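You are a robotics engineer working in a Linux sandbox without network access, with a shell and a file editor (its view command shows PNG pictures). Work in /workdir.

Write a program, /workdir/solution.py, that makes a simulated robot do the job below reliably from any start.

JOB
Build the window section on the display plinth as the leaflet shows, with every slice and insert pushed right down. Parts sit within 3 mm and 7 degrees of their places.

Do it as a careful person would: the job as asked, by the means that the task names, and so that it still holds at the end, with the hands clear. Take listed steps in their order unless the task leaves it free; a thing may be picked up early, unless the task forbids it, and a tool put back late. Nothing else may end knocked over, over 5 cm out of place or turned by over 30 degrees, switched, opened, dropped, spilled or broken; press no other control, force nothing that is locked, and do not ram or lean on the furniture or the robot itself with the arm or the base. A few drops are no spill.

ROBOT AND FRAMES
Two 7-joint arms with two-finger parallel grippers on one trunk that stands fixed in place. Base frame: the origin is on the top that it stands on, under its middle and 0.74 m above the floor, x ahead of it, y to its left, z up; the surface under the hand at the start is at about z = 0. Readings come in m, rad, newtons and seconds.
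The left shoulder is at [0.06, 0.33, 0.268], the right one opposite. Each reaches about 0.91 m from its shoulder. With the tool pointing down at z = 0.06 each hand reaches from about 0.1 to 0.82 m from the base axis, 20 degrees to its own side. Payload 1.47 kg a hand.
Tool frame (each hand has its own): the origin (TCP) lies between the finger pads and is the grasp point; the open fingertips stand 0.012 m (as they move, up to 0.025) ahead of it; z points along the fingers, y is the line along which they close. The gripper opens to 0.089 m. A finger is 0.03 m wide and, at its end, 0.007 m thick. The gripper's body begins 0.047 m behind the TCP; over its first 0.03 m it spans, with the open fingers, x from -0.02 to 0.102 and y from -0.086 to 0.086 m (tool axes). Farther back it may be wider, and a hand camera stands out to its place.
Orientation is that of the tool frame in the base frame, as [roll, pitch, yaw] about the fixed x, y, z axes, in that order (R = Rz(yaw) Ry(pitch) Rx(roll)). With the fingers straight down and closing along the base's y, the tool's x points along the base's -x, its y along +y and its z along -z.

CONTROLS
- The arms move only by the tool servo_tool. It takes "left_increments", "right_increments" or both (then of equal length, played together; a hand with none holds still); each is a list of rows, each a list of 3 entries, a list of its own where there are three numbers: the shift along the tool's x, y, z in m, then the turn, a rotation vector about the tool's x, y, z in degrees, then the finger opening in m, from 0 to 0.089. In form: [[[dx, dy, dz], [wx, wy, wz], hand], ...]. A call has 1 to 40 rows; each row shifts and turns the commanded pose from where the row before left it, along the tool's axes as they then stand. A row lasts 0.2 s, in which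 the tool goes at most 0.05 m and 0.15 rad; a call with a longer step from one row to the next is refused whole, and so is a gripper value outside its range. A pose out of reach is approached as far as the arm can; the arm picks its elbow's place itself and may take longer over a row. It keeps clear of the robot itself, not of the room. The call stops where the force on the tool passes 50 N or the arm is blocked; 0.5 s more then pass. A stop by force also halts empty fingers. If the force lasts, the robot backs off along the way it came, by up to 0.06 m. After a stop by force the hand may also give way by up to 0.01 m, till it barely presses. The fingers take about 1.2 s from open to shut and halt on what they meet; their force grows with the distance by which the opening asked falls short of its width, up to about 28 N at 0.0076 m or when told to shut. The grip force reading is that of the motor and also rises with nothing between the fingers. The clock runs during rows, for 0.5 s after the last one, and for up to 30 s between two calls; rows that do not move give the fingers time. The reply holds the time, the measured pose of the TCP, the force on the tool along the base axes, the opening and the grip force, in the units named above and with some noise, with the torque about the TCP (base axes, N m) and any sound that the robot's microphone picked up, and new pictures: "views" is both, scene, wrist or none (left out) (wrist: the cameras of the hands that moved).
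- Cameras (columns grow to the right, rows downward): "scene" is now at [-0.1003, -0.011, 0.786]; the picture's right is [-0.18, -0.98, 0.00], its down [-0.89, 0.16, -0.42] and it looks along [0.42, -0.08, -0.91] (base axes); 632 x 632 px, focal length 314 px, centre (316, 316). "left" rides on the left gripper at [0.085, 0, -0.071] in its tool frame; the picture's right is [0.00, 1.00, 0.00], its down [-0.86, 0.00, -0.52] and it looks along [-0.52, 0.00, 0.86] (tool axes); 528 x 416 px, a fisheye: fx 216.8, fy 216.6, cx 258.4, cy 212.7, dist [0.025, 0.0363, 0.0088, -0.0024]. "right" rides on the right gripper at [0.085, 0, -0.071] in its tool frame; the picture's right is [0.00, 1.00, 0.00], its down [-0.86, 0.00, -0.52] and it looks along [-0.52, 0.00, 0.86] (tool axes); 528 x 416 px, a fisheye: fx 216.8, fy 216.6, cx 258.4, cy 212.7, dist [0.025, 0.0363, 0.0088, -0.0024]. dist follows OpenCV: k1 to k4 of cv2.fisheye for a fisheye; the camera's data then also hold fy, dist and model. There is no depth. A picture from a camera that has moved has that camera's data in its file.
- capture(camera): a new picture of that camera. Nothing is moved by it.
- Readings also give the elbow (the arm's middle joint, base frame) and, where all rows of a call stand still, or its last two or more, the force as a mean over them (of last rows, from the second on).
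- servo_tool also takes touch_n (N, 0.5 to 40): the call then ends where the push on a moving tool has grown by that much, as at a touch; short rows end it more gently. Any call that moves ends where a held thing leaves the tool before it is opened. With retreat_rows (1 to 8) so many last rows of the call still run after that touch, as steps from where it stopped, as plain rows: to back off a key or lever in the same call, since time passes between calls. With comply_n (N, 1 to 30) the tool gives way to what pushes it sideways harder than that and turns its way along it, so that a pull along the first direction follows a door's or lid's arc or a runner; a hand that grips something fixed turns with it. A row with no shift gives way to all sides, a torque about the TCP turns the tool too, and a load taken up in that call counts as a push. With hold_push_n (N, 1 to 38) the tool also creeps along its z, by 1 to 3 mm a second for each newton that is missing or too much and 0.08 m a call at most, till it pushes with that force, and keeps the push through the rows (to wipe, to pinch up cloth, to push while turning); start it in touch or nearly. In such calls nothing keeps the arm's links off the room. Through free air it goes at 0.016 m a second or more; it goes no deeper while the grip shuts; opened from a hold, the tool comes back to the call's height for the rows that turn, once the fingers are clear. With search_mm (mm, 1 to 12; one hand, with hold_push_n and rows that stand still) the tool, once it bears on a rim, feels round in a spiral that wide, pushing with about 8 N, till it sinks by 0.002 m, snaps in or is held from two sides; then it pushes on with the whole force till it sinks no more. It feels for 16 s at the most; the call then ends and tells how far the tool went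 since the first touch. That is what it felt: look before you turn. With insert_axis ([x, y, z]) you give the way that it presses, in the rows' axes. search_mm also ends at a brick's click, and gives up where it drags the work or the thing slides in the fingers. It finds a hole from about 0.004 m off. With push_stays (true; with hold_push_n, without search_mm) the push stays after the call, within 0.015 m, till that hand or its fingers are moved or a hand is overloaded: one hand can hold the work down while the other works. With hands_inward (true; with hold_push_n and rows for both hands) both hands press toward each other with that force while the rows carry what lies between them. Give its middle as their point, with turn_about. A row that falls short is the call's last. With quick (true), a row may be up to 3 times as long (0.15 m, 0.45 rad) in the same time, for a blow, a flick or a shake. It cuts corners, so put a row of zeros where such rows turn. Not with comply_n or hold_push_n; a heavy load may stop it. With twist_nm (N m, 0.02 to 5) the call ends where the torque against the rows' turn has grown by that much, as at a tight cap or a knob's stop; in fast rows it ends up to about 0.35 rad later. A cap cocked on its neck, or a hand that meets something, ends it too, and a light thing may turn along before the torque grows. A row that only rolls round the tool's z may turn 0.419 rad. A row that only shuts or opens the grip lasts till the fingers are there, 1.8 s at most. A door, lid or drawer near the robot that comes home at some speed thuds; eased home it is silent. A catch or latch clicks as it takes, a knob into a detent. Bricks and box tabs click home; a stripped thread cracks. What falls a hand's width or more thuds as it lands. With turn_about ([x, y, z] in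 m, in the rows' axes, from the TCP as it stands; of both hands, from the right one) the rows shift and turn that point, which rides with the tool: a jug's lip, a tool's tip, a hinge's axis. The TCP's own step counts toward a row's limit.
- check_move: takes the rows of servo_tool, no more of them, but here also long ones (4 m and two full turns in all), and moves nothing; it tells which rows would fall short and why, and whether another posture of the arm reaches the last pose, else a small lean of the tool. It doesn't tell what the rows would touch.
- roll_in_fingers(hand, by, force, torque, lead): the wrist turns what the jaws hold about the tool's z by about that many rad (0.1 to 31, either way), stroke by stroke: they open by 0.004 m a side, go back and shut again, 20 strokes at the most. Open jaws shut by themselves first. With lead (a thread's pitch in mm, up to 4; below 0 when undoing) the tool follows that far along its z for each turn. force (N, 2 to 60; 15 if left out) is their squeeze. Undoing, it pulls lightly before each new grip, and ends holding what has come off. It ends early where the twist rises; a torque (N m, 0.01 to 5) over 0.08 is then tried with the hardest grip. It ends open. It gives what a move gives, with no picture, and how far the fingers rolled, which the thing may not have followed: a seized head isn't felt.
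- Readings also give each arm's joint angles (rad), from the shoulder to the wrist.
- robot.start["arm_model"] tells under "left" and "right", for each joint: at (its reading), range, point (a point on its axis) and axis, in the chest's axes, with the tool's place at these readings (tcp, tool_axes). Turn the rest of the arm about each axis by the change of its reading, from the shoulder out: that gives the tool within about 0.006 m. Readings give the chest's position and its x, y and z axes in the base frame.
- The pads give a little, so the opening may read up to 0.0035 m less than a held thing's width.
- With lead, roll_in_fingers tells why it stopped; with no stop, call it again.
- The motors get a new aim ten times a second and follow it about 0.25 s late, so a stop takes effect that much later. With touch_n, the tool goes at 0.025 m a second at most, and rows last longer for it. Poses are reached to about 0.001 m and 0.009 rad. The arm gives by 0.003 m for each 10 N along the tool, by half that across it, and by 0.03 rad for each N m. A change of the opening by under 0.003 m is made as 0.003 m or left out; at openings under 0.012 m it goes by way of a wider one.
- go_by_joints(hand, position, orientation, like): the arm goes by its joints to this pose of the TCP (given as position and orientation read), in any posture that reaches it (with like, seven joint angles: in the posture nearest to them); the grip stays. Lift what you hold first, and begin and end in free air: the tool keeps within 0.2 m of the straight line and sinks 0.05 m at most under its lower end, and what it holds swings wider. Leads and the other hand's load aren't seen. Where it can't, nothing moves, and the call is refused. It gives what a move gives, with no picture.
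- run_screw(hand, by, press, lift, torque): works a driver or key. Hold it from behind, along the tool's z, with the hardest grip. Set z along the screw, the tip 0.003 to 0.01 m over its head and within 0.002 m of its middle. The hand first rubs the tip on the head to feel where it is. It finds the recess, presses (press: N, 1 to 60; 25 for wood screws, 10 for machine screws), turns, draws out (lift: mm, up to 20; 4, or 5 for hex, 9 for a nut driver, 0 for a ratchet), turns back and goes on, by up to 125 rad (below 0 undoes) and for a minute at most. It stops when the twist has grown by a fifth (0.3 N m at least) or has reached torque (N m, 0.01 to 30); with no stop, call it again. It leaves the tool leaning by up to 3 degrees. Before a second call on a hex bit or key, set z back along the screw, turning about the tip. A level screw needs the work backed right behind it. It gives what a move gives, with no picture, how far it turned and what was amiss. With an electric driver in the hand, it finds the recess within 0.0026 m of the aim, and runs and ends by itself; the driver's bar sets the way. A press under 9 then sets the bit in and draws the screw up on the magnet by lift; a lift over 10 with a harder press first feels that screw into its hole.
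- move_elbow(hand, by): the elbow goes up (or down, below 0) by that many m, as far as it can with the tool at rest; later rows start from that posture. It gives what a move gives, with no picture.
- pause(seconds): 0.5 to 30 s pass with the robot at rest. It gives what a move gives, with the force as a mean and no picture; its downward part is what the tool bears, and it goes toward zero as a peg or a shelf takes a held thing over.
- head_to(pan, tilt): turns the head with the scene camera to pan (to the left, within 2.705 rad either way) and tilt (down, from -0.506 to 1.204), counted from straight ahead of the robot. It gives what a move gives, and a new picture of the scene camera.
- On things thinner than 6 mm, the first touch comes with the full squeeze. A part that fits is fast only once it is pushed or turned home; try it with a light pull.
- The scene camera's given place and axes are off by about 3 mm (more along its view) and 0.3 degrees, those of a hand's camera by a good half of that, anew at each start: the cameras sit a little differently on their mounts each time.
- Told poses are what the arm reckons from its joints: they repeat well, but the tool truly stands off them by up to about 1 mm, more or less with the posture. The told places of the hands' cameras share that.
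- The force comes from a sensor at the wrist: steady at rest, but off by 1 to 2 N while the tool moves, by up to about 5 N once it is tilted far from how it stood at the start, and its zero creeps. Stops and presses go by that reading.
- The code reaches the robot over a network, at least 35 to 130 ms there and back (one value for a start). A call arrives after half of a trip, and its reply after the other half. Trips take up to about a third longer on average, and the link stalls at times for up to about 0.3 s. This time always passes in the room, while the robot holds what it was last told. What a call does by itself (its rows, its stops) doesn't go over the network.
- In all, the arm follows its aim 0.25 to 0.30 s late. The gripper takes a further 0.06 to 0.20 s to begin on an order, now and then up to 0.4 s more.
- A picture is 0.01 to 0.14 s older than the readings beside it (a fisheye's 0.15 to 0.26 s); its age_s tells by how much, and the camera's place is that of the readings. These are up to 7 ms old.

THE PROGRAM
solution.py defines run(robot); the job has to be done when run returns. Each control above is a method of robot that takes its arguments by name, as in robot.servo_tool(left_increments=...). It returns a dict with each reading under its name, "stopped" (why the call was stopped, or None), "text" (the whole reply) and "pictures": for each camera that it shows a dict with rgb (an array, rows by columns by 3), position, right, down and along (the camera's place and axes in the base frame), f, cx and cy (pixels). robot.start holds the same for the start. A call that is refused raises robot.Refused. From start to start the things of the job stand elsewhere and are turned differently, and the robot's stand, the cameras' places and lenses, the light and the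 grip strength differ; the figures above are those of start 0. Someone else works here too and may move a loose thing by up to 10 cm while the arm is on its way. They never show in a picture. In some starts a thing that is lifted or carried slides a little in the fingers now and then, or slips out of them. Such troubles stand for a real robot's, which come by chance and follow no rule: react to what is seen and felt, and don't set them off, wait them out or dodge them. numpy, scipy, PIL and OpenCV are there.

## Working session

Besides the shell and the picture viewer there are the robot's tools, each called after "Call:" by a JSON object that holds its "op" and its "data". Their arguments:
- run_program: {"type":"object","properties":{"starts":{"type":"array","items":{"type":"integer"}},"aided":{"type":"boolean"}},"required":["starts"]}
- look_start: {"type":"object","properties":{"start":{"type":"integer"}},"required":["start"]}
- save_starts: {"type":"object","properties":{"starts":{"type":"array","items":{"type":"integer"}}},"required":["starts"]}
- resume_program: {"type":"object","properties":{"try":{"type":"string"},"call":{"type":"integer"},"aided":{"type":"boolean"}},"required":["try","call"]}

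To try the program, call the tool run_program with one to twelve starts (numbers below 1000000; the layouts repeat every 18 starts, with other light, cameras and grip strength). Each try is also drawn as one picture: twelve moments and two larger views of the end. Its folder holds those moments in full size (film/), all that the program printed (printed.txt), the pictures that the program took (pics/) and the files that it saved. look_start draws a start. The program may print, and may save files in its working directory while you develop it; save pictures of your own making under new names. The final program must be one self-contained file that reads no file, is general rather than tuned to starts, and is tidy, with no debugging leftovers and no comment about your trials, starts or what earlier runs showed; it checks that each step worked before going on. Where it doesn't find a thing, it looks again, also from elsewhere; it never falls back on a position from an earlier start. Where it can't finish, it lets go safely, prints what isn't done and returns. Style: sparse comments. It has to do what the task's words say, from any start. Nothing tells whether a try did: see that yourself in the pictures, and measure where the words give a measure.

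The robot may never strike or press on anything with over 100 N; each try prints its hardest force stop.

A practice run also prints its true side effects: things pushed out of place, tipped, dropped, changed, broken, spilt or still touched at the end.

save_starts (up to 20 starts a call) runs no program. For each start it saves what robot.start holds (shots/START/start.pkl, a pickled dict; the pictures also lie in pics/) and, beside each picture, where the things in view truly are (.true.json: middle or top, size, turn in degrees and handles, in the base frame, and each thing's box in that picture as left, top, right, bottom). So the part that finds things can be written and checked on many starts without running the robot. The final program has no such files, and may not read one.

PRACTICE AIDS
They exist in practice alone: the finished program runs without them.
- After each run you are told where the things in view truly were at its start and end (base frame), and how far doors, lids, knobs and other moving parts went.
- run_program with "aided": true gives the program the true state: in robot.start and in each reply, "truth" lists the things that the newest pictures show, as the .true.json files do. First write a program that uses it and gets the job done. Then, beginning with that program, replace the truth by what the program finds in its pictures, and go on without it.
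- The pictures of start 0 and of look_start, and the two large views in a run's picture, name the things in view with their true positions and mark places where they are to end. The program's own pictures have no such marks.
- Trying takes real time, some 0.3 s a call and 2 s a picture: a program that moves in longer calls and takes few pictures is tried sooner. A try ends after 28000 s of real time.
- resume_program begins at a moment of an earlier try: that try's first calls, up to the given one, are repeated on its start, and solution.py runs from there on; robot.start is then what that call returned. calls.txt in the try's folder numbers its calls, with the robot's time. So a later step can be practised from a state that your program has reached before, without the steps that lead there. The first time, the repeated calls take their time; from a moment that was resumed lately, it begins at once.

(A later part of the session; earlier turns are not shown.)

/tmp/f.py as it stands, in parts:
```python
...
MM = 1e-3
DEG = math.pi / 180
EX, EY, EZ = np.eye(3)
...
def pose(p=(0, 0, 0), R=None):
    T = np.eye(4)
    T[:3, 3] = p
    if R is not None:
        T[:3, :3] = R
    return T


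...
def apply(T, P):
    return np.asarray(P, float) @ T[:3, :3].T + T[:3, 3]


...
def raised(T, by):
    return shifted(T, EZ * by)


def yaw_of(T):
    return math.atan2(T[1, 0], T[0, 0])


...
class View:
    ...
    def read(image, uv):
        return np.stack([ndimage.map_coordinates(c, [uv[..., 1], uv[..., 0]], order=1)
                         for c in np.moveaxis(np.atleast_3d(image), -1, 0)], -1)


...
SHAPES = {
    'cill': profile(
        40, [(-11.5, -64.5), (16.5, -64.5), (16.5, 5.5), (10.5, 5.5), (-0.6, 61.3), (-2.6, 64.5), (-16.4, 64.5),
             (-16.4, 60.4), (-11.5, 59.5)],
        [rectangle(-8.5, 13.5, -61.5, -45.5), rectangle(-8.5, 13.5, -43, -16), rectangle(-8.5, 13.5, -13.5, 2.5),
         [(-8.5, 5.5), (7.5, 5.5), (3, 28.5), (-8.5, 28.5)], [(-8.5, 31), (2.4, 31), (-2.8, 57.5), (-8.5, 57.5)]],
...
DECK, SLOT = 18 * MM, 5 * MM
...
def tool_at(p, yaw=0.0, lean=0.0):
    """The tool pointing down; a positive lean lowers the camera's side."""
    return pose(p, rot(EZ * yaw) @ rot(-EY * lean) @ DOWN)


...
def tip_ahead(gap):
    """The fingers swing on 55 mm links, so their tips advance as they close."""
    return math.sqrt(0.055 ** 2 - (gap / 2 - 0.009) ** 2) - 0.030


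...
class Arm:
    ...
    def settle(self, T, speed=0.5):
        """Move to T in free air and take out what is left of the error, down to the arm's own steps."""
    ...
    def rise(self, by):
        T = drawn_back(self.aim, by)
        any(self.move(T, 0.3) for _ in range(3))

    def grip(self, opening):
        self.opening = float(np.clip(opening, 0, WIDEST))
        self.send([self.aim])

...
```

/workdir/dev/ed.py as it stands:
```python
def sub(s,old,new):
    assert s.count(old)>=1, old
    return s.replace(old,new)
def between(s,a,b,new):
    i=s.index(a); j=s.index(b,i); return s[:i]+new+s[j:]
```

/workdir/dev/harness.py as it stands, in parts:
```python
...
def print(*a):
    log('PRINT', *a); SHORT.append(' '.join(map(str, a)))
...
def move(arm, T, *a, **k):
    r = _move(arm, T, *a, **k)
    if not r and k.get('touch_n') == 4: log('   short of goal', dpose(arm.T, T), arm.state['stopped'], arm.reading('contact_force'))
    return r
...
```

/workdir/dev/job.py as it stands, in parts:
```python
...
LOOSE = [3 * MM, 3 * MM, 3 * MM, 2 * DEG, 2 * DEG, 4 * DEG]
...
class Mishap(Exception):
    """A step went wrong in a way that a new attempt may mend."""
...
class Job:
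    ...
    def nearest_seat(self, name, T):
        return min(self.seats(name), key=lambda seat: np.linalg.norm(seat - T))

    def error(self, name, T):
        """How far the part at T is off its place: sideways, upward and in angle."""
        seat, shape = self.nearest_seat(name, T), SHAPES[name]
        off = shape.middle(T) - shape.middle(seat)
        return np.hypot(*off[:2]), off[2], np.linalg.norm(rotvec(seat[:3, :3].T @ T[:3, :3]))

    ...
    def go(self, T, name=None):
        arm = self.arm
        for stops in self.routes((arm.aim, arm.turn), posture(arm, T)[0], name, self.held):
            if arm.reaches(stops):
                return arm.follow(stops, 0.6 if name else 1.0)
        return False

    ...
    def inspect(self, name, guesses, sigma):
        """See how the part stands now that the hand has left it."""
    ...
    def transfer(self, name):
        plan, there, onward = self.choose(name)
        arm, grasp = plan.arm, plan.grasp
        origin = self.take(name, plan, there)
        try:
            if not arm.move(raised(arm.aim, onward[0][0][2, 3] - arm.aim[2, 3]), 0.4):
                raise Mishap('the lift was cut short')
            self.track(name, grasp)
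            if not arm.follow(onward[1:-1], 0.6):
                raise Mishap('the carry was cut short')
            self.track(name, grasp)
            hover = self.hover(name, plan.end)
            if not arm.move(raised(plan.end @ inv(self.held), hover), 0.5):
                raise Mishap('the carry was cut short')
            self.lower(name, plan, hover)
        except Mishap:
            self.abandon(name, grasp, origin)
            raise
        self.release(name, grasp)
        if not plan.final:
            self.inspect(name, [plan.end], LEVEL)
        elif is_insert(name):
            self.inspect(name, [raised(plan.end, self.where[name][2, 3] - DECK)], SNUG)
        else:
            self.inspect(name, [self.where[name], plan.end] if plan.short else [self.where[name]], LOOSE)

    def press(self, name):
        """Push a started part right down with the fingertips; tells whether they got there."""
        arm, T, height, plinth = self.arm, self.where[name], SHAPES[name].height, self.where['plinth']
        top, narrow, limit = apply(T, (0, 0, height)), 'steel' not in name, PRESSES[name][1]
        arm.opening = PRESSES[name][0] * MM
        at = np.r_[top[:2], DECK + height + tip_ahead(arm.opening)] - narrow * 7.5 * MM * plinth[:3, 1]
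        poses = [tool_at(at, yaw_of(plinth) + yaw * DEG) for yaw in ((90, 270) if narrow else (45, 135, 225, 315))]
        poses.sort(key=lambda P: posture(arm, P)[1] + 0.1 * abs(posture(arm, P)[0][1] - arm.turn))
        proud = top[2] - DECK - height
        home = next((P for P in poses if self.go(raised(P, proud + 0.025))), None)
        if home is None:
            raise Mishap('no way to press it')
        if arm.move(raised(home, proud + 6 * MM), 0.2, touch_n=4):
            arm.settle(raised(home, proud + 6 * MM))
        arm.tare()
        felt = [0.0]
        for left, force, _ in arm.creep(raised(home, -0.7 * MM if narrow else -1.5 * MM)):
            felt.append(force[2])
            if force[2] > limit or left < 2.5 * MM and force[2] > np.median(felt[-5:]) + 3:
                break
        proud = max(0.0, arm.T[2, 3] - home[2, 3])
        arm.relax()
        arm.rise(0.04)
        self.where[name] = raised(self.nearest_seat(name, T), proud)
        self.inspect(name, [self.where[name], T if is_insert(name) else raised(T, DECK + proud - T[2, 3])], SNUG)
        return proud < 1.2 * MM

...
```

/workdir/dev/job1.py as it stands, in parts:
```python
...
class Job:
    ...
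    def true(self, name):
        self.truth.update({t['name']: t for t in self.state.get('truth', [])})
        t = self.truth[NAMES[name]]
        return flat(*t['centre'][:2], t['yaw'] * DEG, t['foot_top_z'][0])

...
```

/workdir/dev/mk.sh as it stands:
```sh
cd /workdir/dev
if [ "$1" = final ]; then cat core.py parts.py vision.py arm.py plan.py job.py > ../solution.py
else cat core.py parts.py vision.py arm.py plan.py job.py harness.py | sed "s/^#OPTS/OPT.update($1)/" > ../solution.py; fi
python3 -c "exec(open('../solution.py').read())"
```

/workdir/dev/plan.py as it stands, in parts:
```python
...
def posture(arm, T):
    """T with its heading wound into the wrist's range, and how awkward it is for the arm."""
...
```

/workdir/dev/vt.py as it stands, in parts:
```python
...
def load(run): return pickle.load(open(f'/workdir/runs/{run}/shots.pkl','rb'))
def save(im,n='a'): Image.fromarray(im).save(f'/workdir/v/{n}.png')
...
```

Call:
{"op": "run_program", "data": {"starts": [85,86,87,88,89,90], "aided": true}}

```text
start 85: the program ran to its end; ended at 718 s after 503 calls; force stops 0; side effects: none; picture: runs/050_start85/film.png
truly, at the start (base frame, m): cill slice middle [0.461, 0.074, 0.02], turned 106.0 degrees; frame slice middle [0.235, -0.357, 0.025], turned -164.0 degrees; sash slice middle [0.198, 0.132, 0.03], turned 70.0 degrees; bead slice middle [0.45, -0.509, 0.045], turned -96.0 degrees; glazing slice middle [0.409, -0.352, 0.038], turned -134.0 degrees; square steel insert middle [0.493, -0.317, 0.037], turned 27.0 degrees; wide steel insert middle [0.482, 0.254, 0.042], turned -79.0 degrees; yellow foam insert middle [0.536, -0.159, 0.04], turned -15.0 degrees; green foam insert middle [0.525, -0.2, 0.045], turned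 -15.0 degrees; blue glazing bridge middle [0.515, -0.238, 0.052], turned -105.0 degrees; display plinth middle [0.36, -0.15, 0.016], turned -90.0 degrees; insert holder middle [0.525, -0.2, 0.011], turned -105.0 degrees; leaflet middle [0.707, -0.219, 0.133], turned -85.0 degrees
truly, at the end (base frame, m): cill slice middle [0.368, -0.054, 0.038], turned -90.0 degrees; frame slice middle [0.339, -0.109, 0.043], turned -90.0 degrees; sash slice middle [0.324, -0.158, 0.048], turned -90.0 degrees; bead slice middle [0.3, -0.193, 0.063], turned -91.0 degrees; glazing slice middle [0.328, -0.224, 0.056], turned -90.0 degrees; square steel insert middle [0.34, -0.106, 0.055], turned 0.0 degrees; wide steel insert middle [0.324, -0.157, 0.061], turned -90.0 degrees; yellow foam insert middle [0.314, -0.099, 0.053], turned 90.0 degrees; green foam insert middle [0.3, -0.157, 0.058], turned 90.0 degrees; blue glazing bridge middle [0.329, -0.186, 0.065], turned -91.0 degrees
 | built 10 real 907

start 86: the program ran to its end; ended at 802 s after 525 calls; force stops 0; side effects: none; picture: runs/050_start86/film.png
truly, at the start (base frame, m): cill slice middle [0.283, 0.162, 0.02], turned -139.0 degrees; frame slice middle [0.178, -0.333, 0.025], turned -163.0 degrees; sash slice middle [0.112, 0.122, 0.03], turned -72.0 degrees; bead slice middle [0.129, -0.409, 0.045], turned -121.0 degrees; glazing slice middle [0.364, -0.327, 0.038], turned -2.0 degrees; square steel insert middle [0.284, -0.289, 0.037], turned -137.0 degrees; wide steel insert middle [0.344, 0.324, 0.042], turned -169.0 degrees; yellow foam insert middle [0.423, -0.062, 0.04], turned 1.0 degrees; green foam insert middle [0.424, -0.104, 0.045], turned 1.0 degrees; blue glazing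 bridge middle [0.424, -0.144, 0.052], turned -89.0 degrees; leaflet middle [0.58, -0.082, 0.133], turned -87.0 degrees; insert holder middle [0.424, -0.104, 0.011], turned -89.0 degrees; display plinth middle [0.26, -0.1, 0.016], turned -90.0 degrees
truly, at the end (base frame, m): cill slice middle [0.268, -0.004, 0.038], turned -90.0 degrees; frame slice middle [0.238, -0.06, 0.043], turned -90.0 degrees; sash slice middle [0.224, -0.108, 0.049], turned -91.0 degrees; bead slice middle [0.2, -0.143, 0.063], turned -89.0 degrees; glazing slice middle [0.228, -0.174, 0.056], turned -90.0 degrees; square steel insert middle [0.239, -0.057, 0.055], turned -180.0 degrees; wide steel insert middle [0.225, -0.108, 0.061], turned 89.0 degrees; yellow foam insert middle [0.214, -0.049, 0.053], turned 90.0 degrees; green foam insert middle [0.2, -0.107, 0.058], turned 89.0 degrees; blue glazing bridge middle [0.227, -0.134, 0.065], turned -91.0 degrees
frame: it is not where it was | built 10 real 966

start 87: the program ran to its end; ended at 902 s after 594 calls; force stops 0; side effects: none; picture: runs/050_start87/film.png
truly, at the start (base frame, m): cill slice middle [0.496, 0.189, 0.02], turned 67.0 degrees; frame slice middle [0.18, -0.259, 0.025], turned 139.0 degrees; sash slice middle [0.38, 0.318, 0.03], turned 134.0 degrees; bead slice middle [0.308, -0.315, 0.045], turned -114.0 degrees; glazing slice middle [0.41, -0.279, 0.038], turned -81.0 degrees; square steel insert middle [0.455, -0.371, 0.037], turned 73.0 degrees; wide steel insert middle [0.543, 0.347, 0.042], turned -101.0 degrees; yellow foam insert middle [0.477, -0.085, 0.04], turned -9.0 degrees; green foam insert middle [0.47, -0.127, 0.045], turned -9.0 degrees; blue glazing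 bridge middle [0.463, -0.166, 0.052], turned -99.0 degrees; display plinth middle [0.31, -0.05, 0.016], turned -90.0 degrees; insert holder middle [0.47, -0.127, 0.011], turned -99.0 degrees; leaflet middle [0.635, -0.096, 0.133], turned -88.0 degrees
truly, at the end (base frame, m): cill slice middle [0.318, 0.045, 0.038], turned -90.0 degrees; frame slice middle [0.289, -0.009, 0.043], turned -90.0 degrees; sash slice middle [0.274, -0.058, 0.048], turned -91.0 degrees; bead slice middle [0.25, -0.093, 0.063], turned -91.0 degrees; glazing slice middle [0.278, -0.124, 0.056], turned -90.0 degrees; square steel insert middle [0.289, -0.006, 0.055], turned 90.0 degrees; wide steel insert middle [0.274, -0.058, 0.06], turned -91.0 degrees; yellow foam insert middle [0.264, 0.001, 0.053], turned 90.0 degrees; green foam insert middle [0.249, -0.057, 0.058], turned 89.0 degrees; blue glazing bridge middle [0.276, -0.086, 0.065], turned -90.0 degrees
cill: the lift was cut short | built 10 real 1070

start 88: the program ran to its end; ended at 822 s after 542 calls; force stops 0; side effects: none; picture: runs/050_start88/film.png
truly, at the start (base frame, m): cill slice middle [0.43, 0.155, 0.02], turned -92.0 degrees; frame slice middle [0.193, -0.301, 0.025], turned 104.0 degrees; sash slice middle [0.345, 0.313, 0.03], turned -125.0 degrees; bead slice middle [0.417, -0.439, 0.045], turned -122.0 degrees; glazing slice middle [0.464, -0.302, 0.038], turned 125.0 degrees; square steel insert middle [0.483, -0.4, 0.037], turned 75.0 degrees; wide steel insert middle [0.488, 0.343, 0.042], turned -26.0 degrees; yellow foam insert middle [0.515, 0.022, 0.04], turned 0.0 degrees; green foam insert middle [0.515, -0.02, 0.045], turned 0.0 degrees; blue glazing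 bridge middle [0.515, -0.06, 0.052], turned -90.0 degrees; display plinth middle [0.36, -0.05, 0.016], turned -90.0 degrees; insert holder middle [0.515, -0.02, 0.011], turned -90.0 degrees; leaflet middle [0.668, 0.039, 0.133], turned -87.0 degrees
truly, at the end (base frame, m): cill slice middle [0.368, 0.045, 0.038], turned -90.0 degrees; frame slice middle [0.338, -0.009, 0.043], turned -90.0 degrees; sash slice middle [0.324, -0.059, 0.048], turned -91.0 degrees; bead slice middle [0.301, -0.093, 0.063], turned -90.0 degrees; glazing slice middle [0.328, -0.124, 0.056], turned -90.0 degrees; square steel insert middle [0.339, -0.007, 0.055], turned 90.0 degrees; wide steel insert middle [0.324, -0.057, 0.061], turned -91.0 degrees; yellow foam insert middle [0.313, 0.001, 0.053], turned -90.0 degrees; green foam insert middle [0.299, -0.057, 0.058], turned 89.0 degrees; blue glazing bridge middle [0.329, -0.087, 0.065], turned -90.0 degrees
 | built 10 real 1003

start 89: the program ran to its end; ended at 794 s after 536 calls; force stops 0; side effects: none; picture: runs/050_start89/film.png
truly, at the start (base frame, m): cill slice middle [0.252, 0.133, 0.02], turned -76.0 degrees; frame slice middle [0.26, -0.319, 0.025], turned 167.0 degrees; sash slice middle [0.215, 0.245, 0.03], turned -26.0 degrees; bead slice middle [0.291, -0.452, 0.045], turned -118.0 degrees; glazing slice middle [0.431, -0.318, 0.038], turned -75.0 degrees; square steel insert middle [0.362, -0.296, 0.037], turned 27.0 degrees; wide steel insert middle [0.521, 0.334, 0.042], turned -10.0 degrees; yellow foam insert middle [0.464, -0.016, 0.04], turned 0.0 degrees; green foam insert middle [0.464, -0.058, 0.045], turned 0.0 degrees; blue glazing bridge middle [0.464, -0.098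, 0.052], turned -90.0 degrees; display plinth middle [0.31, -0.1, 0.016], turned -90.0 degrees; insert holder middle [0.464, -0.058, 0.011], turned -90.0 degrees; leaflet middle [0.642, -0.132, 0.133], turned -99.0 degrees
truly, at the end (base frame, m): cill slice middle [0.318, -0.005, 0.038], turned -90.0 degrees; frame slice middle [0.289, -0.058, 0.043], turned -90.0 degrees; sash slice middle [0.273, -0.108, 0.048], turned -90.0 degrees; bead slice middle [0.251, -0.143, 0.063], turned -90.0 degrees; glazing slice middle [0.277, -0.174, 0.056], turned -90.0 degrees; square steel insert middle [0.289, -0.056, 0.055], turned 0.0 degrees; wide steel insert middle [0.274, -0.107, 0.061], turned -90.0 degrees; yellow foam insert middle [0.264, -0.048, 0.053], turned 90.0 degrees; green foam insert middle [0.249, -0.107, 0.058], turned 90.0 degrees; blue glazing bridge middle [0.276, -0.136, 0.065], turned -90.0 degrees
wide steel: it is not where it was | built 10 real 976

start 90: the program ran to its end; ended at 830 s after 564 calls; force stops 0; side effects: none; picture: runs/050_start90/film.png
truly, at the start (base frame, m): cill slice middle [0.3, 0.052, 0.02], turned -63.0 degrees; frame slice middle [0.193, -0.376, 0.025], turned 104.0 degrees; sash slice middle [0.066, 0.163, 0.03], turned -20.0 degrees; bead slice middle [0.306, -0.45, 0.045], turned -81.0 degrees; glazing slice middle [0.381, -0.364, 0.038], turned -142.0 degrees; square steel insert middle [0.401, -0.465, 0.037], turned 31.0 degrees; wide steel insert middle [0.353, 0.256, 0.042], turned -18.0 degrees; yellow foam insert middle [0.416, -0.071, 0.04], turned 3.0 degrees; green foam insert middle [0.418, -0.113, 0.045], turned 3.0 degrees; blue glazing bridge middle [0.421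, -0.153, 0.052], turned -87.0 degrees; leaflet middle [0.584, -0.181, 0.133], turned -94.0 degrees; insert holder middle [0.418, -0.113, 0.011], turned -87.0 degrees; display plinth middle [0.26, -0.15, 0.016], turned -90.0 degrees
truly, at the end (base frame, m): cill slice middle [0.268, -0.055, 0.038], turned -90.0 degrees; frame slice middle [0.239, -0.109, 0.043], turned -90.0 degrees; sash slice middle [0.224, -0.159, 0.048], turned -90.0 degrees; bead slice middle [0.2, -0.193, 0.063], turned -91.0 degrees; glazing slice middle [0.228, -0.224, 0.056], turned -91.0 degrees; square steel insert middle [0.24, -0.106, 0.055], turned 0.0 degrees; wide steel insert middle [0.225, -0.158, 0.06], turned -90.0 degrees; yellow foam insert middle [0.214, -0.098, 0.053], turned 90.0 degrees; green foam insert middle [0.2, -0.157, 0.058], turned 90.0 degrees; blue glazing bridge middle [0.23, -0.185, 0.065], turned -91.0 degrees
cill: it is not where it was | built 10 real 991
```

```bash
cd /workdir/runs; for r in 050_start90 050_start85 050_start88; do echo $r; sed -n '/--- bridge/,/--- bead/p' $r/log.txt | cut -c1-170; grep "review bridge" $r/log.txt; done; cat > /workdir/dev/ends.py <<'EOF'
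import sys,pickle,glob,numpy as np
NOM={'cill slice':(7.5,95.25,38),'frame slice':(-22,40.75,43),'sash slice':(-37,-9.3,48),'square steel insert':(-22,42.75,55),'wide steel insert':(-36.5,-8.3,60),'yellow foam insert':(-47.25,50.75,53),'green foam insert':(-61.75,-8.3,58),'glazing slice':(-33,-74,56),'blue glazing bridge':(-33,-35.7,65),'bead slice':(-59.75,-43.15,63)}
rows=[]
for r in sys.argv[1:]:
    S=pickle.load(open(r+'/shots.pkl','rb')); t=S[-1]['truth']
    if 'review' not in S[-1]['tag'] and 'end' not in S[-1]['tag']: continue
    p=np.round(np.array(t['display plinth']['centre'])*1e3); p[2]=0
    e=np.array([np.array(t[n]['centre'])*1e3-p-NOM[n] for n in NOM]); rows.append(e)
    print(r[-11:],' '.join(f'{x:4.1f},{y:4.1f}' for x,y,z in e),'| z',''.join(str(int(round(z))) for z in e[:,2]))
rows=np.array(rows); print('mean       ',' '.join(f'{x:4.1f},{y:4.1f}' for x,y,z in rows.mean(0))); print('max',np.hypot(rows[...,0],rows[...,1]).max(0).round(1))
EOF
python3 /workdir/dev/ends.py 041_start7[357] 04[4-9]_* 050_*
```

```text
050_start90
[495 724] --- bridge right cost 0.1 w 0.005 lean 0->0 yaw -177->-180 short 8 final True up 1
[502 736]   match take bridge 2 q 0.76 moved [ 0.   0.1 -0.   0.2  0.2  0.2] err [-0.9 -0.8 -0. ] yaw 0.2 tilt 2/3
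[507 743]   track bridge slid [-0.   0.   0.  -0.   0.4 -0. ] q 0.81 err [ 0.4  0.  -0.2] yaw 0.4 tilt 2/2 gap 4.70
[509 747]   track bridge slid [ 0.   0.   0.  -0.  -0.2 -0. ] q 0.81 err [0.  0.2 0.2] yaw 0.0 tilt 0/0 gap 4.70
[511 748]   track bridge slid [ 0.   0.   0.3  0.  -0.4  0. ] q 0.81 err [-0.2 -0.4 -0.1] yaw -0.0 tilt 0/1 gap 4.70
[511 748]   sight bridge [ 0.  0.  0.  0.  0. -0.] q [0.0]
[516 757]    lever [0. 0.] limit 12
[520 761]   match inspect bridge 1 q 0.77 moved [ 0.5 -1.3 -7.7 -0.8 -0.2  0.1] err [-1.7 -0.2 -0.3] yaw 1.1 tilt 1/0
[523 765]   match inspect bridge 2 q 0.76 moved [ 0.5 -2.  -7.6 -1.3 -0.2  0.1] err [-1.9 -0.2 -0.2] yaw 1.1 tilt 1/0
[525 765] --- bead right cost 0.3 w 0.02 lean 0->0 yaw -172->-180 short 11 final True up 1
[562 824]   match review bridge 4 q 0.69 moved [ 0.1  2.  -0.3 -0.3 -0.6 -1.1] err [-0.9 -0.6 -0.3] yaw -0.1 tilt 1/0
050_start85
[435 619] --- bridge right cost 0.1 w 0.005 lean -0->-0 yaw -195->-180 short 8 final True up 1
[442 632]   match take bridge 2 q 0.81 moved [-0.3 -0.4  0.  -0.   0.  -0.2] err [-0.4  0.3 -0. ] yaw -0.3 tilt 3/3
[448 640]   track bridge slid [ 0.5  0.  -0.3  0.   0.2  0. ] q 0.76 err [ 0.2  0.1 -0.1] yaw -0.4 tilt 2/2 gap 4.80
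[450 643]   track bridge slid [ 0.5  0.  -0.6  0.  -0.4 -0. ] q 0.76 err [-0.2  0.8  0.2] yaw -0.3 tilt 0/0 gap 4.80
[452 644]   track bridge slid [ 0.   0.   0.3  0.  -0.   0. ] q 0.76 err [ 0.5  0.  -0.1] yaw -0.3 tilt 0/0 gap 4.80
[452 644]   sight bridge [-0.  0.  0.  0.  0.  0.] q [0.0]
[457 652]    lever [0. 0.] limit 12
[461 656]   match inspect bridge 1 q 0.63 moved [ 1.9 -1.1 -8.3 -0.6 -1.1 -0.9] err [-0.8 -0.4  0. ] yaw -0.2 tilt 1/0
[464 660]   match inspect bridge 2 q 0.60 moved [ 1.5 -2.4 -8.7 -1.3 -0.9 -1. ] err [-1.6 -0.3 -0.4] yaw -0.3 tilt 1/0
[466 660] --- bead right cost 0.1 w 0.02 lean 0->-0 yaw -186->-180 short 11 final True up 1
[501 713]   match review bridge 4 q 0.66 moved [-0.7  2.2  0.2  0.5  0.6 -2.9] err [-0.1  0.6  0.2] yaw -1.8 tilt 1/0
050_start88
[470 712] --- bridge right cost 0.1 w 0.005 lean 0->-0 yaw -180->-180 short 8 final True up 1
[477 725]   match take bridge 2 q 0.79 moved [ 0.2  0.4  0.   1.4 -0.5  0.4] err [-0.3  0.9 -0.1] yaw 0.6 tilt 3/3
[484 734]   track bridge slid [ 0.   0.   0.9  0.  -0.4 -0. ] q 0.80 err [-0.1  0.2 -1.3] yaw -0.4 tilt 3/3 gap 4.80
[486 737]   track bridge slid [ 0.   0.  -0.  -0.  -0.2  0. ] q 0.80 err [-1.  -0.4 -0.8] yaw -0.0 tilt 1/1 gap 4.80
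[488 739]   track bridge slid [ 0.   0.   0.3  0.   0.2 -0. ] q 0.80 err [-1.1  0.6 -1.8] yaw -0.1 tilt 0/1 gap 4.80
[488 739]   sight bridge [ 0.  0.  0.  0.  0. -0.] q [0.0]
[494 749]    creep -0.8:0 side [0.1 0.1] xy [ 0.5 -0.5] gap 4.80
[494 749]    lever [0. 0.] limit 12
[498 754]   match inspect bridge 1 q 0.66 moved [-0.6 -0.9 -7.3 -0.7  0.2  0.2] err [-0.6  0.9  0.1] yaw 0.2 tilt 1/0
[501 758]   match inspect bridge 2 q 0.63 moved [ 0.4 -0.3 -7.2 -0.  -0.4  0.3] err [-0.6  0.4  0.2] yaw 0.3 tilt 1/0
[503 758] --- bead right cost 0.1 w 0.02 lean -0->0 yaw -213->-180 short 11 final True up 1
[540 817]   match review bridge 4 q 0.59 moved [ 2.1  1.1  0.  -0.4 -0.6  0.2] err [-0.5  0.6  0. ] yaw 0.2 tilt 1/0
041_start73  0.5,-0.2  1.0, 1.2  1.0, 0.3  1.0, 1.2  1.5, 0.3  1.2, 1.2  0.8, 1.3  1.0, 0.0 -1.0,-0.3  0.8, 0.1 | z 0000100000
041_start75  0.5, 0.8  1.0, 0.2  1.0, 1.3  1.0, 0.2  1.5, 1.3  1.2, 0.2  1.8, 1.3  1.0, 1.0  1.0, 0.7  0.8, 0.1 | z 0010100000
041_start77  0.5,-0.2  1.0, 0.2  1.0, 1.3  1.0, 1.2  0.5, 0.3  1.2, 1.2  0.8, 1.3  1.0, 0.0  0.0, 0.7 -0.2, 0.1 | z 0000100000
044_start74 -0.5, 0.8  0.0, 0.2  0.0, 1.3  1.0, 1.2 -0.5, 0.3  0.2, 1.2 -0.2, 1.3 -1.0, 0.0  0.0, 0.7 -0.2, 0.1 | z 0000100000
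045_start79  0.5, 0.8  1.0, 1.2  1.0, 1.3  2.0, 1.2  1.5, 1.3  1.2, 1.2  1.8, 1.3  1.0, 1.0  2.0,-0.3 -0.2, 1.1 | z 0000000000
046_start76  0.5, 0.8  1.0, 1.2  1.0, 1.3  1.0, 1.2  0.5, 0.3  0.2, 1.2  0.8, 1.3  0.0, 0.0  0.0,-0.3 -0.2, 0.1 | z 0001100000
046_start80  0.5,-0.2  0.0, 0.2  1.0, 0.3  1.0, 0.2  0.5, 0.3  0.2, 0.2  0.8, 0.3  0.0, 0.0 -1.0, 0.7  0.8, 0.1 | z 0000100000
046_start82  0.5,-0.2  1.0, 0.2  1.0, 1.3  2.0, 1.2  0.5, 1.3  1.2, 0.2  1.8, 1.3  1.0, 0.0  0.0,-0.3 -0.2, 0.1 | z 0111100000
046_start83  0.5,-0.2  1.0,-0.8  1.0,-0.7  1.0, 0.2  1.5,-0.7  1.2,-0.8  1.8,-0.7  1.0, 0.0  0.0,-0.3  0.8,-0.9 | z 0000000000
046_start84  0.5,-0.2  0.0,-0.8  1.0, 0.3  1.0,-0.8  0.5, 0.3  1.2,-0.8  0.8, 1.3  1.0, 0.0  1.0,-0.3 -0.2,-0.9 | z 0000100000
048_start84  0.5,-0.2  1.0,-0.8  0.0, 0.3  1.0, 0.2  0.5, 0.3  1.2,-0.8  0.8, 0.3  1.0, 1.0 -1.0,-0.3  0.8,-0.9 | z 0000000000
049_start81  0.5, 0.8  1.0, 0.2  1.0, 1.3  1.0, 0.2  1.5, 0.3  1.2, 0.2  0.8, 1.3  0.0, 0.0 -1.0, 0.7  0.8, 0.1 | z 0000000000
050_start85  0.5, 0.8  1.0, 0.2  1.0, 1.3  2.0, 1.2  0.5, 1.3  1.2, 0.2  1.8, 1.3  1.0, 0.0  2.0,-0.3 -0.2, 0.1 | z 0000100000
050_start86  0.5, 0.8  0.0,-0.8  1.0, 1.3  1.0, 0.2  1.5, 0.3  1.2, 0.2  1.8, 1.3  1.0, 0.0  0.0, 1.7 -0.2, 0.1 | z 0010100000
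050_start87  0.5,-0.2  1.0, 0.2  1.0, 1.3  1.0, 1.2  0.5, 0.3  1.2, 0.2  0.8, 1.3  1.0, 0.0 -1.0,-0.3 -0.2, 0.1 | z 0000000000
050_start88  0.5,-0.2  0.0, 0.2  1.0, 0.3  1.0, 0.2  0.5, 1.3  0.2, 0.2  0.8, 1.3  1.0, 0.0  2.0,-1.3  0.8, 0.1 | z 0000100000
050_start89  0.5,-0.2  1.0, 1.2  0.0, 1.3  1.0, 1.2  0.5, 1.3  1.2, 1.2  0.8, 1.3  0.0, 0.0 -1.0,-0.3  0.8, 0.1 | z 0000100000
050_start90  0.5,-0.2  1.0, 0.2  1.0, 0.3  2.0, 1.2  1.5, 0.3  1.2, 1.2  1.8, 1.3  1.0, 0.0  3.0, 0.7 -0.2, 0.1 | z 0000000000
mean         0.4, 0.1  0.7, 0.2  0.8, 0.9  1.2, 0.8  0.8, 0.6  1.0, 0.5  1.1, 1.1  0.7, 0.2  0.3, 0.1  0.2, 0.0
max [0.9 1.6 1.6 2.4 2.  1.8 2.2 1.4 3.1 1.2]
```

```bash
cd /workdir; ls shots/0/pics start0/pics; python3 -c "
import json;d=json.load(open('shots/0/pics/000_scene.true.json'))
print(type(d));[print(x) for x in (d if isinstance(d,list) else d.items())]" | cut -c1-330; python3 -c "
from PIL import Image
im=Image.open('runs/050_start90/film.png'); print(im.size)
a=Image.open('start0/pics/000_scene.png').crop((200,180,460,400)).resize((1040,880),Image.BICUBIC); a.save('v/b.png')"
```

```text
shots/0/pics:
000_left.json
000_left.png
000_left.true.json
000_right.json
000_right.png
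000_right.true.json
000_scene.json
000_scene.png
000_scene.true.json

start0/pics:
000_left.json
000_left.png
000_right.json
000_right.png
000_scene.json
000_scene.png
<class 'dict'>
('time_s', 0.0)
('things', [{'name': 'cill slice', 'centre': [0.3, 0.052, 0.02], 'size': [0.033, 0.129, 0.04], 'yaw': -63.0, 'tilt': 0, 'foot_top_z': [0.0, 0.04], 'box': [248, 289, 286, 331]}, {'name': 'frame slice', 'centre': [0.193, -0.376, 0.025], 'size': [0.074, 0.07, 0.05], 'yaw': 104.0, 'tilt': 0, 'foot_top_z': [0.0, 0.05], 'box': [416, 2
(1280, 1000)
```

View /workdir/v/b.png

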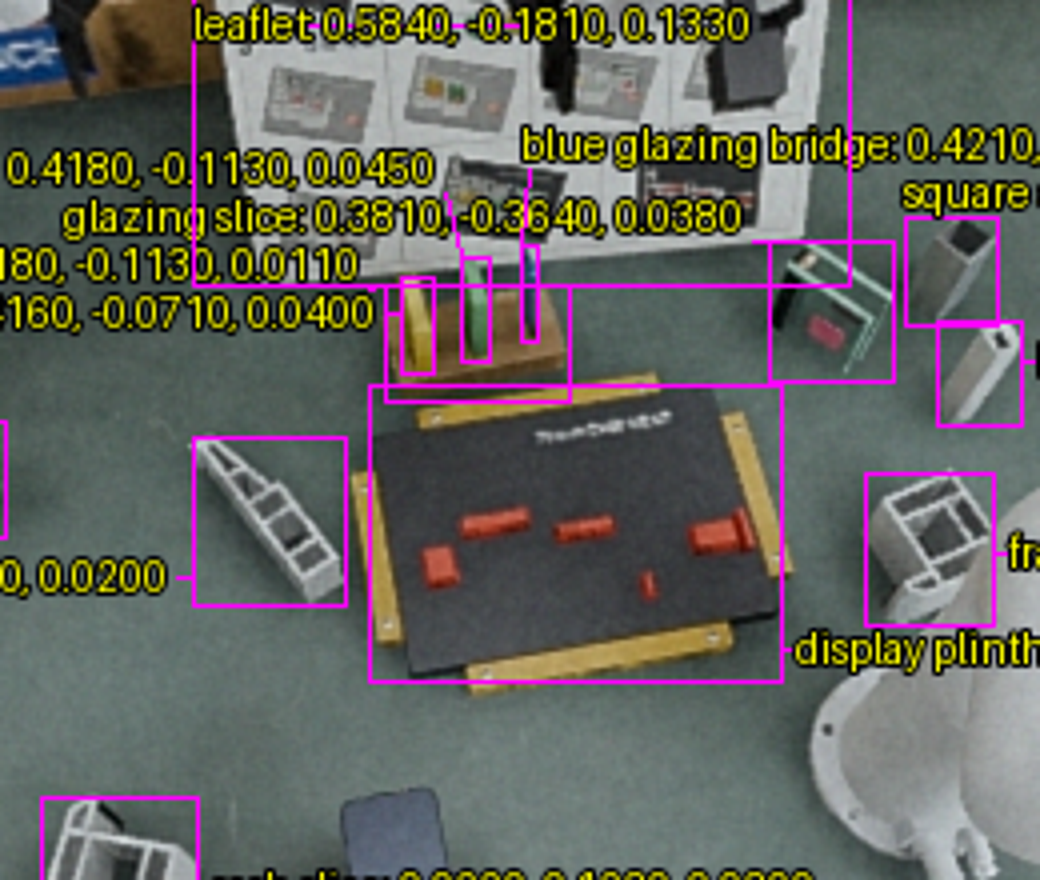

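```bash
cd /workdir/dev; cat > /tmp/e.py <<'EOF'
import sys; sys.path.insert(0,'/workdir/dev')
from ed import *
s=open('job.py').read()
s=sub(s,"""            self.inspect(name, [self.where[name], plan.end] if plan.short else [self.where[name]], LOOSE)
""","""            self.inspect(name, [self.where[name], plan.end] if plan.short else [self.where[name]], LOOSE)
            if name == 'bridge' and grasp.thin:
                self.centre(name)

    def hover_over(self, poses, height):
        \"\"\"Go to that height over the handiest of the poses, and return this pose.\"\"\"
        arm = self.arm
        for T in sorted(poses, key=lambda T: posture(arm, T)[1] + 0.1 * abs(posture(arm, T)[0][1] - arm.turn)):
            if self.go(raised(T, height)):
                return T
        raise Mishap('the hand does not get over it')

    def centre(self, name):
        \"\"\"Nothing guides the bridge along its gap, so the fingers line it up by closing on its edges.\"\"\"
        arm, seat, width = self.arm, self.nearest_seat(name, self.where[name]), 28 * MM
        sideways, up, angle = self.error(name, self.where[name])
        if sideways > 6 * MM or up > 2 * MM or angle > 8 * DEG or 'bead' in self.built:
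            return
        at = apply(seat, EZ * (SHAPES[name].height - 7.5 * MM + tip_ahead(width)))
        arm.opening = width + 16 * MM
        home = self.hover_over([tool_at(at, yaw_of(seat) + turn) for turn in (0, math.pi)], 0.02)
        if arm.settle(raised(home, 0.012)) and arm.move(raised(arm.aim, -0.012), 0.1, touch_n=4):
            arm.settle(home)
            arm.grip(width - 2 * MM)
            arm.grip(width + 6 * MM)
        arm.rise(0.03)
        self.inspect(name, [seat], LOOSE)
""")
s=between(s,"        poses.sort(key=lambda P: posture(arm, P)[1] + 0.1","        if arm.move(raised(home, proud + 6 * MM), 0.2","""        proud = top[2] - DECK - height
        home = self.hover_over(poses, proud + 0.025)
""")
open('job.py','w').write(s)
EOF
python3 /tmp/e.py; sh mk.sh ""; for r in 050_start90 050_start85 050_start88 050_start89; do ls ../runs/$r/snap_bridge*; done
```

```text
../runs/050_start90/snap_bridge_493_723.5.pkl
../runs/050_start85/snap_bridge_433_619.3.pkl
../runs/050_start88/snap_bridge_468_711.8.pkl
../runs/050_start89/snap_bridge_469_692.6.pkl
```

Call:
{"op": "resume_program", "data": {"try": "050_start90", "call": 493, "aided": true}}

```text
start 90: the program ran to its end; ended at 858 s after 95 calls; force stops 0; side effects: none; picture: runs/051_start90/film.png
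truly, at the start (base frame, m): cill slice middle [0.3, 0.052, 0.02], turned -63.0 degrees; frame slice middle [0.193, -0.376, 0.025], turned 104.0 degrees; sash slice middle [0.066, 0.163, 0.03], turned -20.0 degrees; bead slice middle [0.306, -0.45, 0.045], turned -81.0 degrees; glazing slice middle [0.381, -0.364, 0.038], turned -142.0 degrees; square steel insert middle [0.401, -0.465, 0.037], turned 31.0 degrees; wide steel insert middle [0.353, 0.256, 0.042], turned -18.0 degrees; yellow foam insert middle [0.416, -0.071, 0.04], turned 3.0 degrees; green foam insert middle [0.418, -0.113, 0.045], turned 3.0 degrees; blue glazing bridge middle [0.421, -0.153, 0.052], turned -87.0 degrees; leaflet middle [0.584, -0.181, 0.133], turned -94.0 degrees; insert holder middle [0.418, -0.113, 0.011], turned -87.0 degrees; display plinth middle [0.26, -0.15, 0.016], turned -90.0 degrees
truly, at the end (base frame, m): cill slice middle [0.268, -0.055, 0.038], turned -90.0 degrees; frame slice middle [0.239, -0.109, 0.043], turned -90.0 degrees; sash slice middle [0.224, -0.158, 0.048], turned -90.0 degrees; bead slice middle [0.201, -0.193, 0.063], turned -88.0 degrees; glazing slice middle [0.227, -0.224, 0.056], turned -90.0 degrees; square steel insert middle [0.24, -0.106, 0.055], turned 0.0 degrees; wide steel insert middle [0.225, -0.158, 0.06], turned -90.0 degrees; yellow foam insert middle [0.214, -0.098, 0.053], turned 90.0 degrees; green foam insert middle [0.199, -0.157, 0.058], turned 90.0 degrees; blue glazing bridge middle [0.226, -0.184, 0.065], turned -90.0 degrees
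 | built 10 real 180
```

Call:
{"op": "resume_program", "data": {"try": "050_start85", "call": 433, "aided": true}}

```text
start 85: the program ran to its end; ended at 743 s after 91 calls; force stops 0; side effects: none; picture: runs/052_start85/film.png
truly, at the start (base frame, m): cill slice middle [0.461, 0.074, 0.02], turned 106.0 degrees; frame slice middle [0.235, -0.357, 0.025], turned -164.0 degrees; sash slice middle [0.198, 0.132, 0.03], turned 70.0 degrees; bead slice middle [0.45, -0.509, 0.045], turned -96.0 degrees; glazing slice middle [0.409, -0.352, 0.038], turned -134.0 degrees; square steel insert middle [0.493, -0.317, 0.037], turned 27.0 degrees; wide steel insert middle [0.482, 0.254, 0.042], turned -79.0 degrees; yellow foam insert middle [0.536, -0.159, 0.04], turned -15.0 degrees; green foam insert middle [0.525, -0.2, 0.045], turned -15.0 degrees; blue glazing bridge middle [0.515, -0.238, 0.052], turned -105.0 degrees; display plinth middle [0.36, -0.15, 0.016], turned -90.0 degrees; insert holder middle [0.525, -0.2, 0.011], turned -105.0 degrees; leaflet middle [0.707, -0.219, 0.133], turned -85.0 degrees
truly, at the end (base frame, m): cill slice middle [0.368, -0.054, 0.038], turned -90.0 degrees; frame slice middle [0.339, -0.109, 0.043], turned -90.0 degrees; sash slice middle [0.324, -0.159, 0.048], turned -90.0 degrees; bead slice middle [0.301, -0.193, 0.063], turned -90.0 degrees; glazing slice middle [0.328, -0.224, 0.056], turned -90.0 degrees; square steel insert middle [0.34, -0.107, 0.055], turned 0.0 degrees; wide steel insert middle [0.324, -0.158, 0.061], turned -90.0 degrees; yellow foam insert middle [0.314, -0.099, 0.053], turned 90.0 degrees; green foam insert middle [0.3, -0.158, 0.058], turned 90.0 degrees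; blue glazing bridge middle [0.328, -0.185, 0.065], turned -90.0 degrees
 | built 10 real 164
```

```bash
cd /workdir/runs; for r in $(ls -d 05[12]_*); do echo $r; sed -n '/--- bridge/,/--- bead/p' $r/log.txt | cut -c1-170 | tail -n +7; grep "review bridge" $r/log.txt; done; python3 ../dev/ends.py 05[12]_*
```

```text
051_start90
[516 757]    lever [0. 0.] limit 12
[520 761]   match inspect bridge 1 q 0.62 moved [ 0.8  2.9 -1.3 -1.9 -0.3 -1.9] err [ 3.5 -0.2  7.1] yaw -1.8 tilt 2/0
[523 765]   match inspect bridge 2 q 0.69 moved [ 0.1  1.1 -8.4  0.6  0.3 -2.5] err [-0.5  0.1  0. ] yaw -2.4 tilt 0/0
[534 777]   match inspect bridge 1 q 0.57 moved [-0.4 -0.4  1.1  0.2 -0.  -0.2] err [0.4 0.4 1.1] yaw -0.2 tilt 0/0
[537 781]   match inspect bridge 2 q 0.72 moved [-0.1 -0.4  0.2  0.2  0.3 -0.3] err [ 0.3 -0.1  0.2] yaw -0.3 tilt 0/0
[539 781] --- bead right cost 0.3 w 0.02 lean 0->0 yaw -172->-180 short 11 final True up 1
[586 852]   match review bridge 4 q 0.67 moved [-1.1 -0.2 -0.3  0.4 -1.2  0.2] err [ 0.3  0.1 -0.3] yaw 0.2 tilt 1/2
052_start85
[457 652]    lever [0. 0.] limit 12
[461 656]   match inspect bridge 1 q 0.65 moved [ 0.7 -0.3 -8.5 -0.1 -0.2 -0.4] err [-0.5 -0.5 -0.2] yaw -0.4 tilt 0/0
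[464 660]   match inspect bridge 2 q 0.64 moved [ 0.8 -1.4 -8.6 -0.8 -0.3 -0.7] err [-1.1 -0.6 -0.3] yaw -0.7 tilt 1/0
[473 670]   match inspect bridge 1 q 0.75 moved [-0.5  0.4  1.8 -0.2 -0.1  0.3] err [-0.3  0.9  1.8] yaw 0.4 tilt 0/0
[476 674]   match inspect bridge 2 q 0.76 moved [ 0.8  0.5  0.1 -0.1 -0.2 -0.7] err [-0.3 -0.3  0.1] yaw -0.6 tilt 0/0
[478 674] --- bead right cost 0.1 w 0.02 lean 0->-0 yaw -186->-180 short 11 final True up 1
[522 739]   match review bridge 4 q 0.56 moved [-0.5  0.3  0.  -0.2 -1.1 -0.1] err [-0.5  0.8  0. ] yaw -0.1 tilt 1/2
051_start90  0.5,-0.2  1.0, 0.2  1.0, 1.3  2.0, 1.2  1.5, 0.3  1.2, 1.2  0.8, 1.3  0.0, 0.0 -1.0, 1.7  0.8, 0.1 | z 0000000000
052_start85  0.5, 0.8  1.0, 0.2  1.0, 0.3  2.0, 0.2  0.5, 0.3  1.2, 0.2  1.8, 0.3  1.0, 0.0  1.0, 0.7  0.8, 0.1 | z 0000100000
mean         0.5, 0.2  1.0, 0.2  1.0, 0.8  2.0, 0.8  1.0, 0.3  1.2, 0.8  1.2, 0.8  0.5, 0.0  0.0, 1.2  0.8, 0.1
max [0.9 1.  1.6 2.4 1.5 1.8 1.8 1.  2.  0.8]
```

```bash
cd /workdir/runs; python3 - <<'EOF'
import pickle
for r in ['051_start90','052_start85']:
    for s in pickle.load(open(r+'/shots.pkl','rb')):
        t=s['truth']
        print(r[:3],s['call'],s['tag'][-34:].ljust(34),*[(t[n]['centre'],t[n]['yaw'],t[n]['tilt'],t[n]['foot_top_z']) for n in ['blue glazing bridge']],t['glazing slice']['centre'][:2],t['sash slice']['centre'][:2])
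EOF
sed -n '/--- bead/,/review/p' 051_start90/log.txt | cut -c1-170
```

```text
051 497 transfer/transfer/take bridge      ([0.421, -0.153, 0.052], -87.0, 3, [0.005, 0.099]) [0.227, -0.224] [0.224, -0.158]
051 500 fer/transfer/take/side_view bridge ([0.421, -0.153, 0.052], -87.0, 3, [0.005, 0.099]) [0.227, -0.224] [0.224, -0.158]
051 508 transfer/transfer/track bridge     ([0.421, -0.155, 0.175], -87.0, 2, [0.128, 0.222]) [0.227, -0.224] [0.224, -0.158]
051 510 transfer/transfer/track bridge     ([0.228, -0.187, 0.175], -90.0, 0, [0.128, 0.222]) [0.227, -0.224] [0.224, -0.158]
051 512 /transfer/lower/sight/track bridge ([0.227, -0.187, 0.156], -90.0, 0, [0.109, 0.203]) [0.227, -0.224] [0.224, -0.158]
051 520 transfer/transfer/inspect bridge   ([0.227, -0.186, 0.065], -90.0, 0, [0.018, 0.112]) [0.227, -0.224] [0.224, -0.158]
051 523 /transfer/inspect/side_view bridge ([0.227, -0.186, 0.065], -90.0, 0, [0.018, 0.112]) [0.227, -0.224] [0.224, -0.158]
051 534 fer/transfer/centre/inspect bridge ([0.226, -0.186, 0.065], -90.0, 0, [0.018, 0.112]) [0.227, -0.224] [0.224, -0.158]
051 537 er/centre/inspect/side_view bridge ([0.226, -0.186, 0.065], -90.0, 0, [0.018, 0.112]) [0.227, -0.224] [0.224, -0.158]
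051 541 transfer/transfer/take bead        ([0.226, -0.186, 0.065], -90.0, 0, [0.018, 0.112]) [0.227, -0.224] [0.224, -0.158]
051 548 transfer/transfer/track bead       ([0.226, -0.186, 0.065], -90.0, 0, [0.018, 0.112]) [0.227, -0.224] [0.224, -0.158]
051 550 transfer/transfer/track bead       ([0.226, -0.186, 0.065], -90.0, 0, [0.018, 0.112]) [0.227, -0.224] [0.224, -0.158]
051 552 er/transfer/lower/sight/track bead ([0.226, -0.186, 0.065], -90.0, 0, [0.018, 0.112]) [0.227, -0.224] [0.224, -0.158]
051 560 transfer/transfer/lower/track bead ([0.226, -0.186, 0.065], -90.0, 0, [0.018, 0.112]) [0.227, -0.224] [0.224, -0.158]
051 563 er/transfer/lower/sight/track bead ([0.226, -0.184, 0.065], -90.0, 2, [0.018, 0.112]) [0.227, -0.224] [0.224, -0.158]
051 570 transfer/transfer/lower/track bead ([0.226, -0.184, 0.065], -90.0, 2, [0.018, 0.112]) [0.227, -0.224] [0.224, -0.158]
051 574 transfer/transfer/inspect bead     ([0.226, -0.184, 0.065], -90.0, 2, [0.018, 0.112]) [0.227, -0.224] [0.224, -0.158]
051 577 around/circle end                  ([0.226, -0.184, 0.065], -90.0, 2, [0.018, 0.112]) [0.227, -0.224] [0.224, -0.158]
051 580 around/circle end                  ([0.226, -0.184, 0.065], -90.0, 2, [0.018, 0.112]) [0.227, -0.224] [0.224, -0.158]
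051 583 around/circle end                  ([0.226, -0.184, 0.065], -90.0, 2, [0.018, 0.112]) [0.227, -0.224] [0.224, -0.158]
051 586 around/circle end                  ([0.226, -0.184, 0.065], -90.0, 2, [0.018, 0.112]) [0.227, -0.224] [0.224, -0.158]
052 437 transfer/transfer/take bridge      ([0.515, -0.238, 0.052], -105.0, 3, [0.005, 0.099]) [0.328, -0.224] [0.324, -0.159]
052 440 fer/transfer/take/side_view bridge ([0.515, -0.238, 0.052], -105.0, 3, [0.005, 0.099]) [0.328, -0.224] [0.324, -0.159]
052 449 transfer/transfer/track bridge     ([0.515, -0.239, 0.175], -105.0, 2, [0.128, 0.222]) [0.328, -0.224] [0.324, -0.159]
052 451 transfer/transfer/track bridge     ([0.328, -0.187, 0.175], -90.0, 0, [0.128, 0.222]) [0.328, -0.224] [0.324, -0.159]
052 453 /transfer/lower/sight/track bridge ([0.327, -0.187, 0.156], -90.0, 0, [0.109, 0.203]) [0.328, -0.224] [0.324, -0.159]
052 461 transfer/transfer/inspect bridge   ([0.328, -0.186, 0.065], -90.0, 0, [0.018, 0.112]) [0.328, -0.224] [0.324, -0.159]
052 464 /transfer/inspect/side_view bridge ([0.328, -0.186, 0.065], -90.0, 0, [0.018, 0.112]) [0.328, -0.224] [0.324, -0.159]
052 473 fer/transfer/centre/inspect bridge ([0.328, -0.186, 0.065], -90.0, 0, [0.018, 0.112]) [0.328, -0.224] [0.324, -0.159]
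052 476 er/centre/inspect/side_view bridge ([0.328, -0.186, 0.065], -90.0, 0, [0.018, 0.112]) [0.328, -0.224] [0.324, -0.159]
052 480 transfer/transfer/take bead        ([0.328, -0.186, 0.065], -90.0, 0, [0.018, 0.112]) [0.328, -0.224] [0.324, -0.159]
052 486 transfer/transfer/track bead       ([0.328, -0.186, 0.065], -90.0, 0, [0.018, 0.112]) [0.328, -0.224] [0.324, -0.159]
052 488 transfer/transfer/track bead       ([0.328, -0.186, 0.065], -90.0, 0, [0.018, 0.112]) [0.328, -0.224] [0.324, -0.159]
052 490 er/transfer/lower/sight/track bead ([0.328, -0.186, 0.065], -90.0, 0, [0.018, 0.112]) [0.328, -0.224] [0.324, -0.159]
052 496 transfer/transfer/lower/track bead ([0.328, -0.185, 0.065], -90.0, 2, [0.018, 0.112]) [0.328, -0.224] [0.324, -0.159]
052 499 er/transfer/lower/sight/track bead ([0.328, -0.185, 0.065], -90.0, 2, [0.018, 0.112]) [0.328, -0.224] [0.324, -0.159]
052 506 transfer/transfer/lower/track bead ([0.328, -0.185, 0.065], -90.0, 2, [0.018, 0.112]) [0.328, -0.224] [0.324, -0.159]
052 510 transfer/transfer/inspect bead     ([0.328, -0.185, 0.065], -90.0, 2, [0.018, 0.112]) [0.328, -0.224] [0.324, -0.159]
052 513 around/circle end                  ([0.328, -0.185, 0.065], -90.0, 2, [0.018, 0.112]) [0.328, -0.224] [0.324, -0.159]
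052 516 around/circle end                  ([0.328, -0.185, 0.065], -90.0, 2, [0.018, 0.112]) [0.328, -0.224] [0.324, -0.159]
052 519 around/circle end                  ([0.328, -0.185, 0.065], -90.0, 2, [0.018, 0.112]) [0.328, -0.224] [0.324, -0.159]
052 522 around/circle end                  ([0.328, -0.185, 0.065], -90.0, 2, [0.018, 0.112]) [0.328, -0.224] [0.324, -0.159]
[539 781] --- bead right cost 0.3 w 0.02 lean 0->0 yaw -172->-180 short 11 final True up 1
[541 786]   match take bead 1 q 0.86 moved [ 0.4 -0.2  0.  -0.   0.   1.9] err [-0.2 -0.7  0. ] yaw 1.2 tilt 0/0
[548 796]   track bead slid [-0.1  0.4 -0.3  0.1  0.3 -0. ] q 0.76 err [-0.1 -0.6  0.1] yaw -0.6 tilt 0/0 gap 20.50
[550 801]   track bead slid [-0.1  0.   0.   0.1 -0.1 -0. ] q 0.83 err [-0.7 -0.7  0. ] yaw -0.5 tilt 0/0 gap 20.50
[552 803]   track bead slid [-0.1  0.1  0.2 -0.  -0.  -0. ] q 0.83 err [-0.5 -0.2  0. ] yaw -0.1 tilt 0/0 gap 20.50
[552 803]   sight bead [ 0.  0.  0.  0.  0. -0.] q [0.0]
[559 813]    lever [0. 0.] limit 12
[560 814]   track bead slid [-0.2  0.1 -0.1 -0.  -0.2 -0. ] q 0.71 err [-0.9 -0.1 -0.2] yaw -0.1 tilt 0/0 gap 20.50
[563 818]   track bead slid [-0.   0.1 -0.1  0.   0.7 -0. ] q 0.81 err [-0.5 -0.3  0.5] yaw -0.1 tilt 0/0 gap 20.50
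[563 818]   sight bead [ 0.  0.  0.  0.  0. -0.] q [0.0]
[569 828]    lever [0. 0.] limit 12
[570 829]   track bead slid [-0.2  0.   0.1  0.  -0.6 -0. ] q 0.72 err [-1.5 -0.3  0. ] yaw -0.1 tilt 1/1 gap 20.50
[574 833]   match inspect bead 1 q 0.84 moved [ -1.    2.1 -11.2   0.9   0.3   2.3] err [-0.3 -0.6 -0.2] yaw 0.3 tilt 0/0
[586 852]   match review cill 4 q 0.85 moved [ 0.5  0.8 -0.4  0.2  0.4 -0.3] err [ 0.1 -0.7 -0.4] yaw -0.2 tilt 0/0
```

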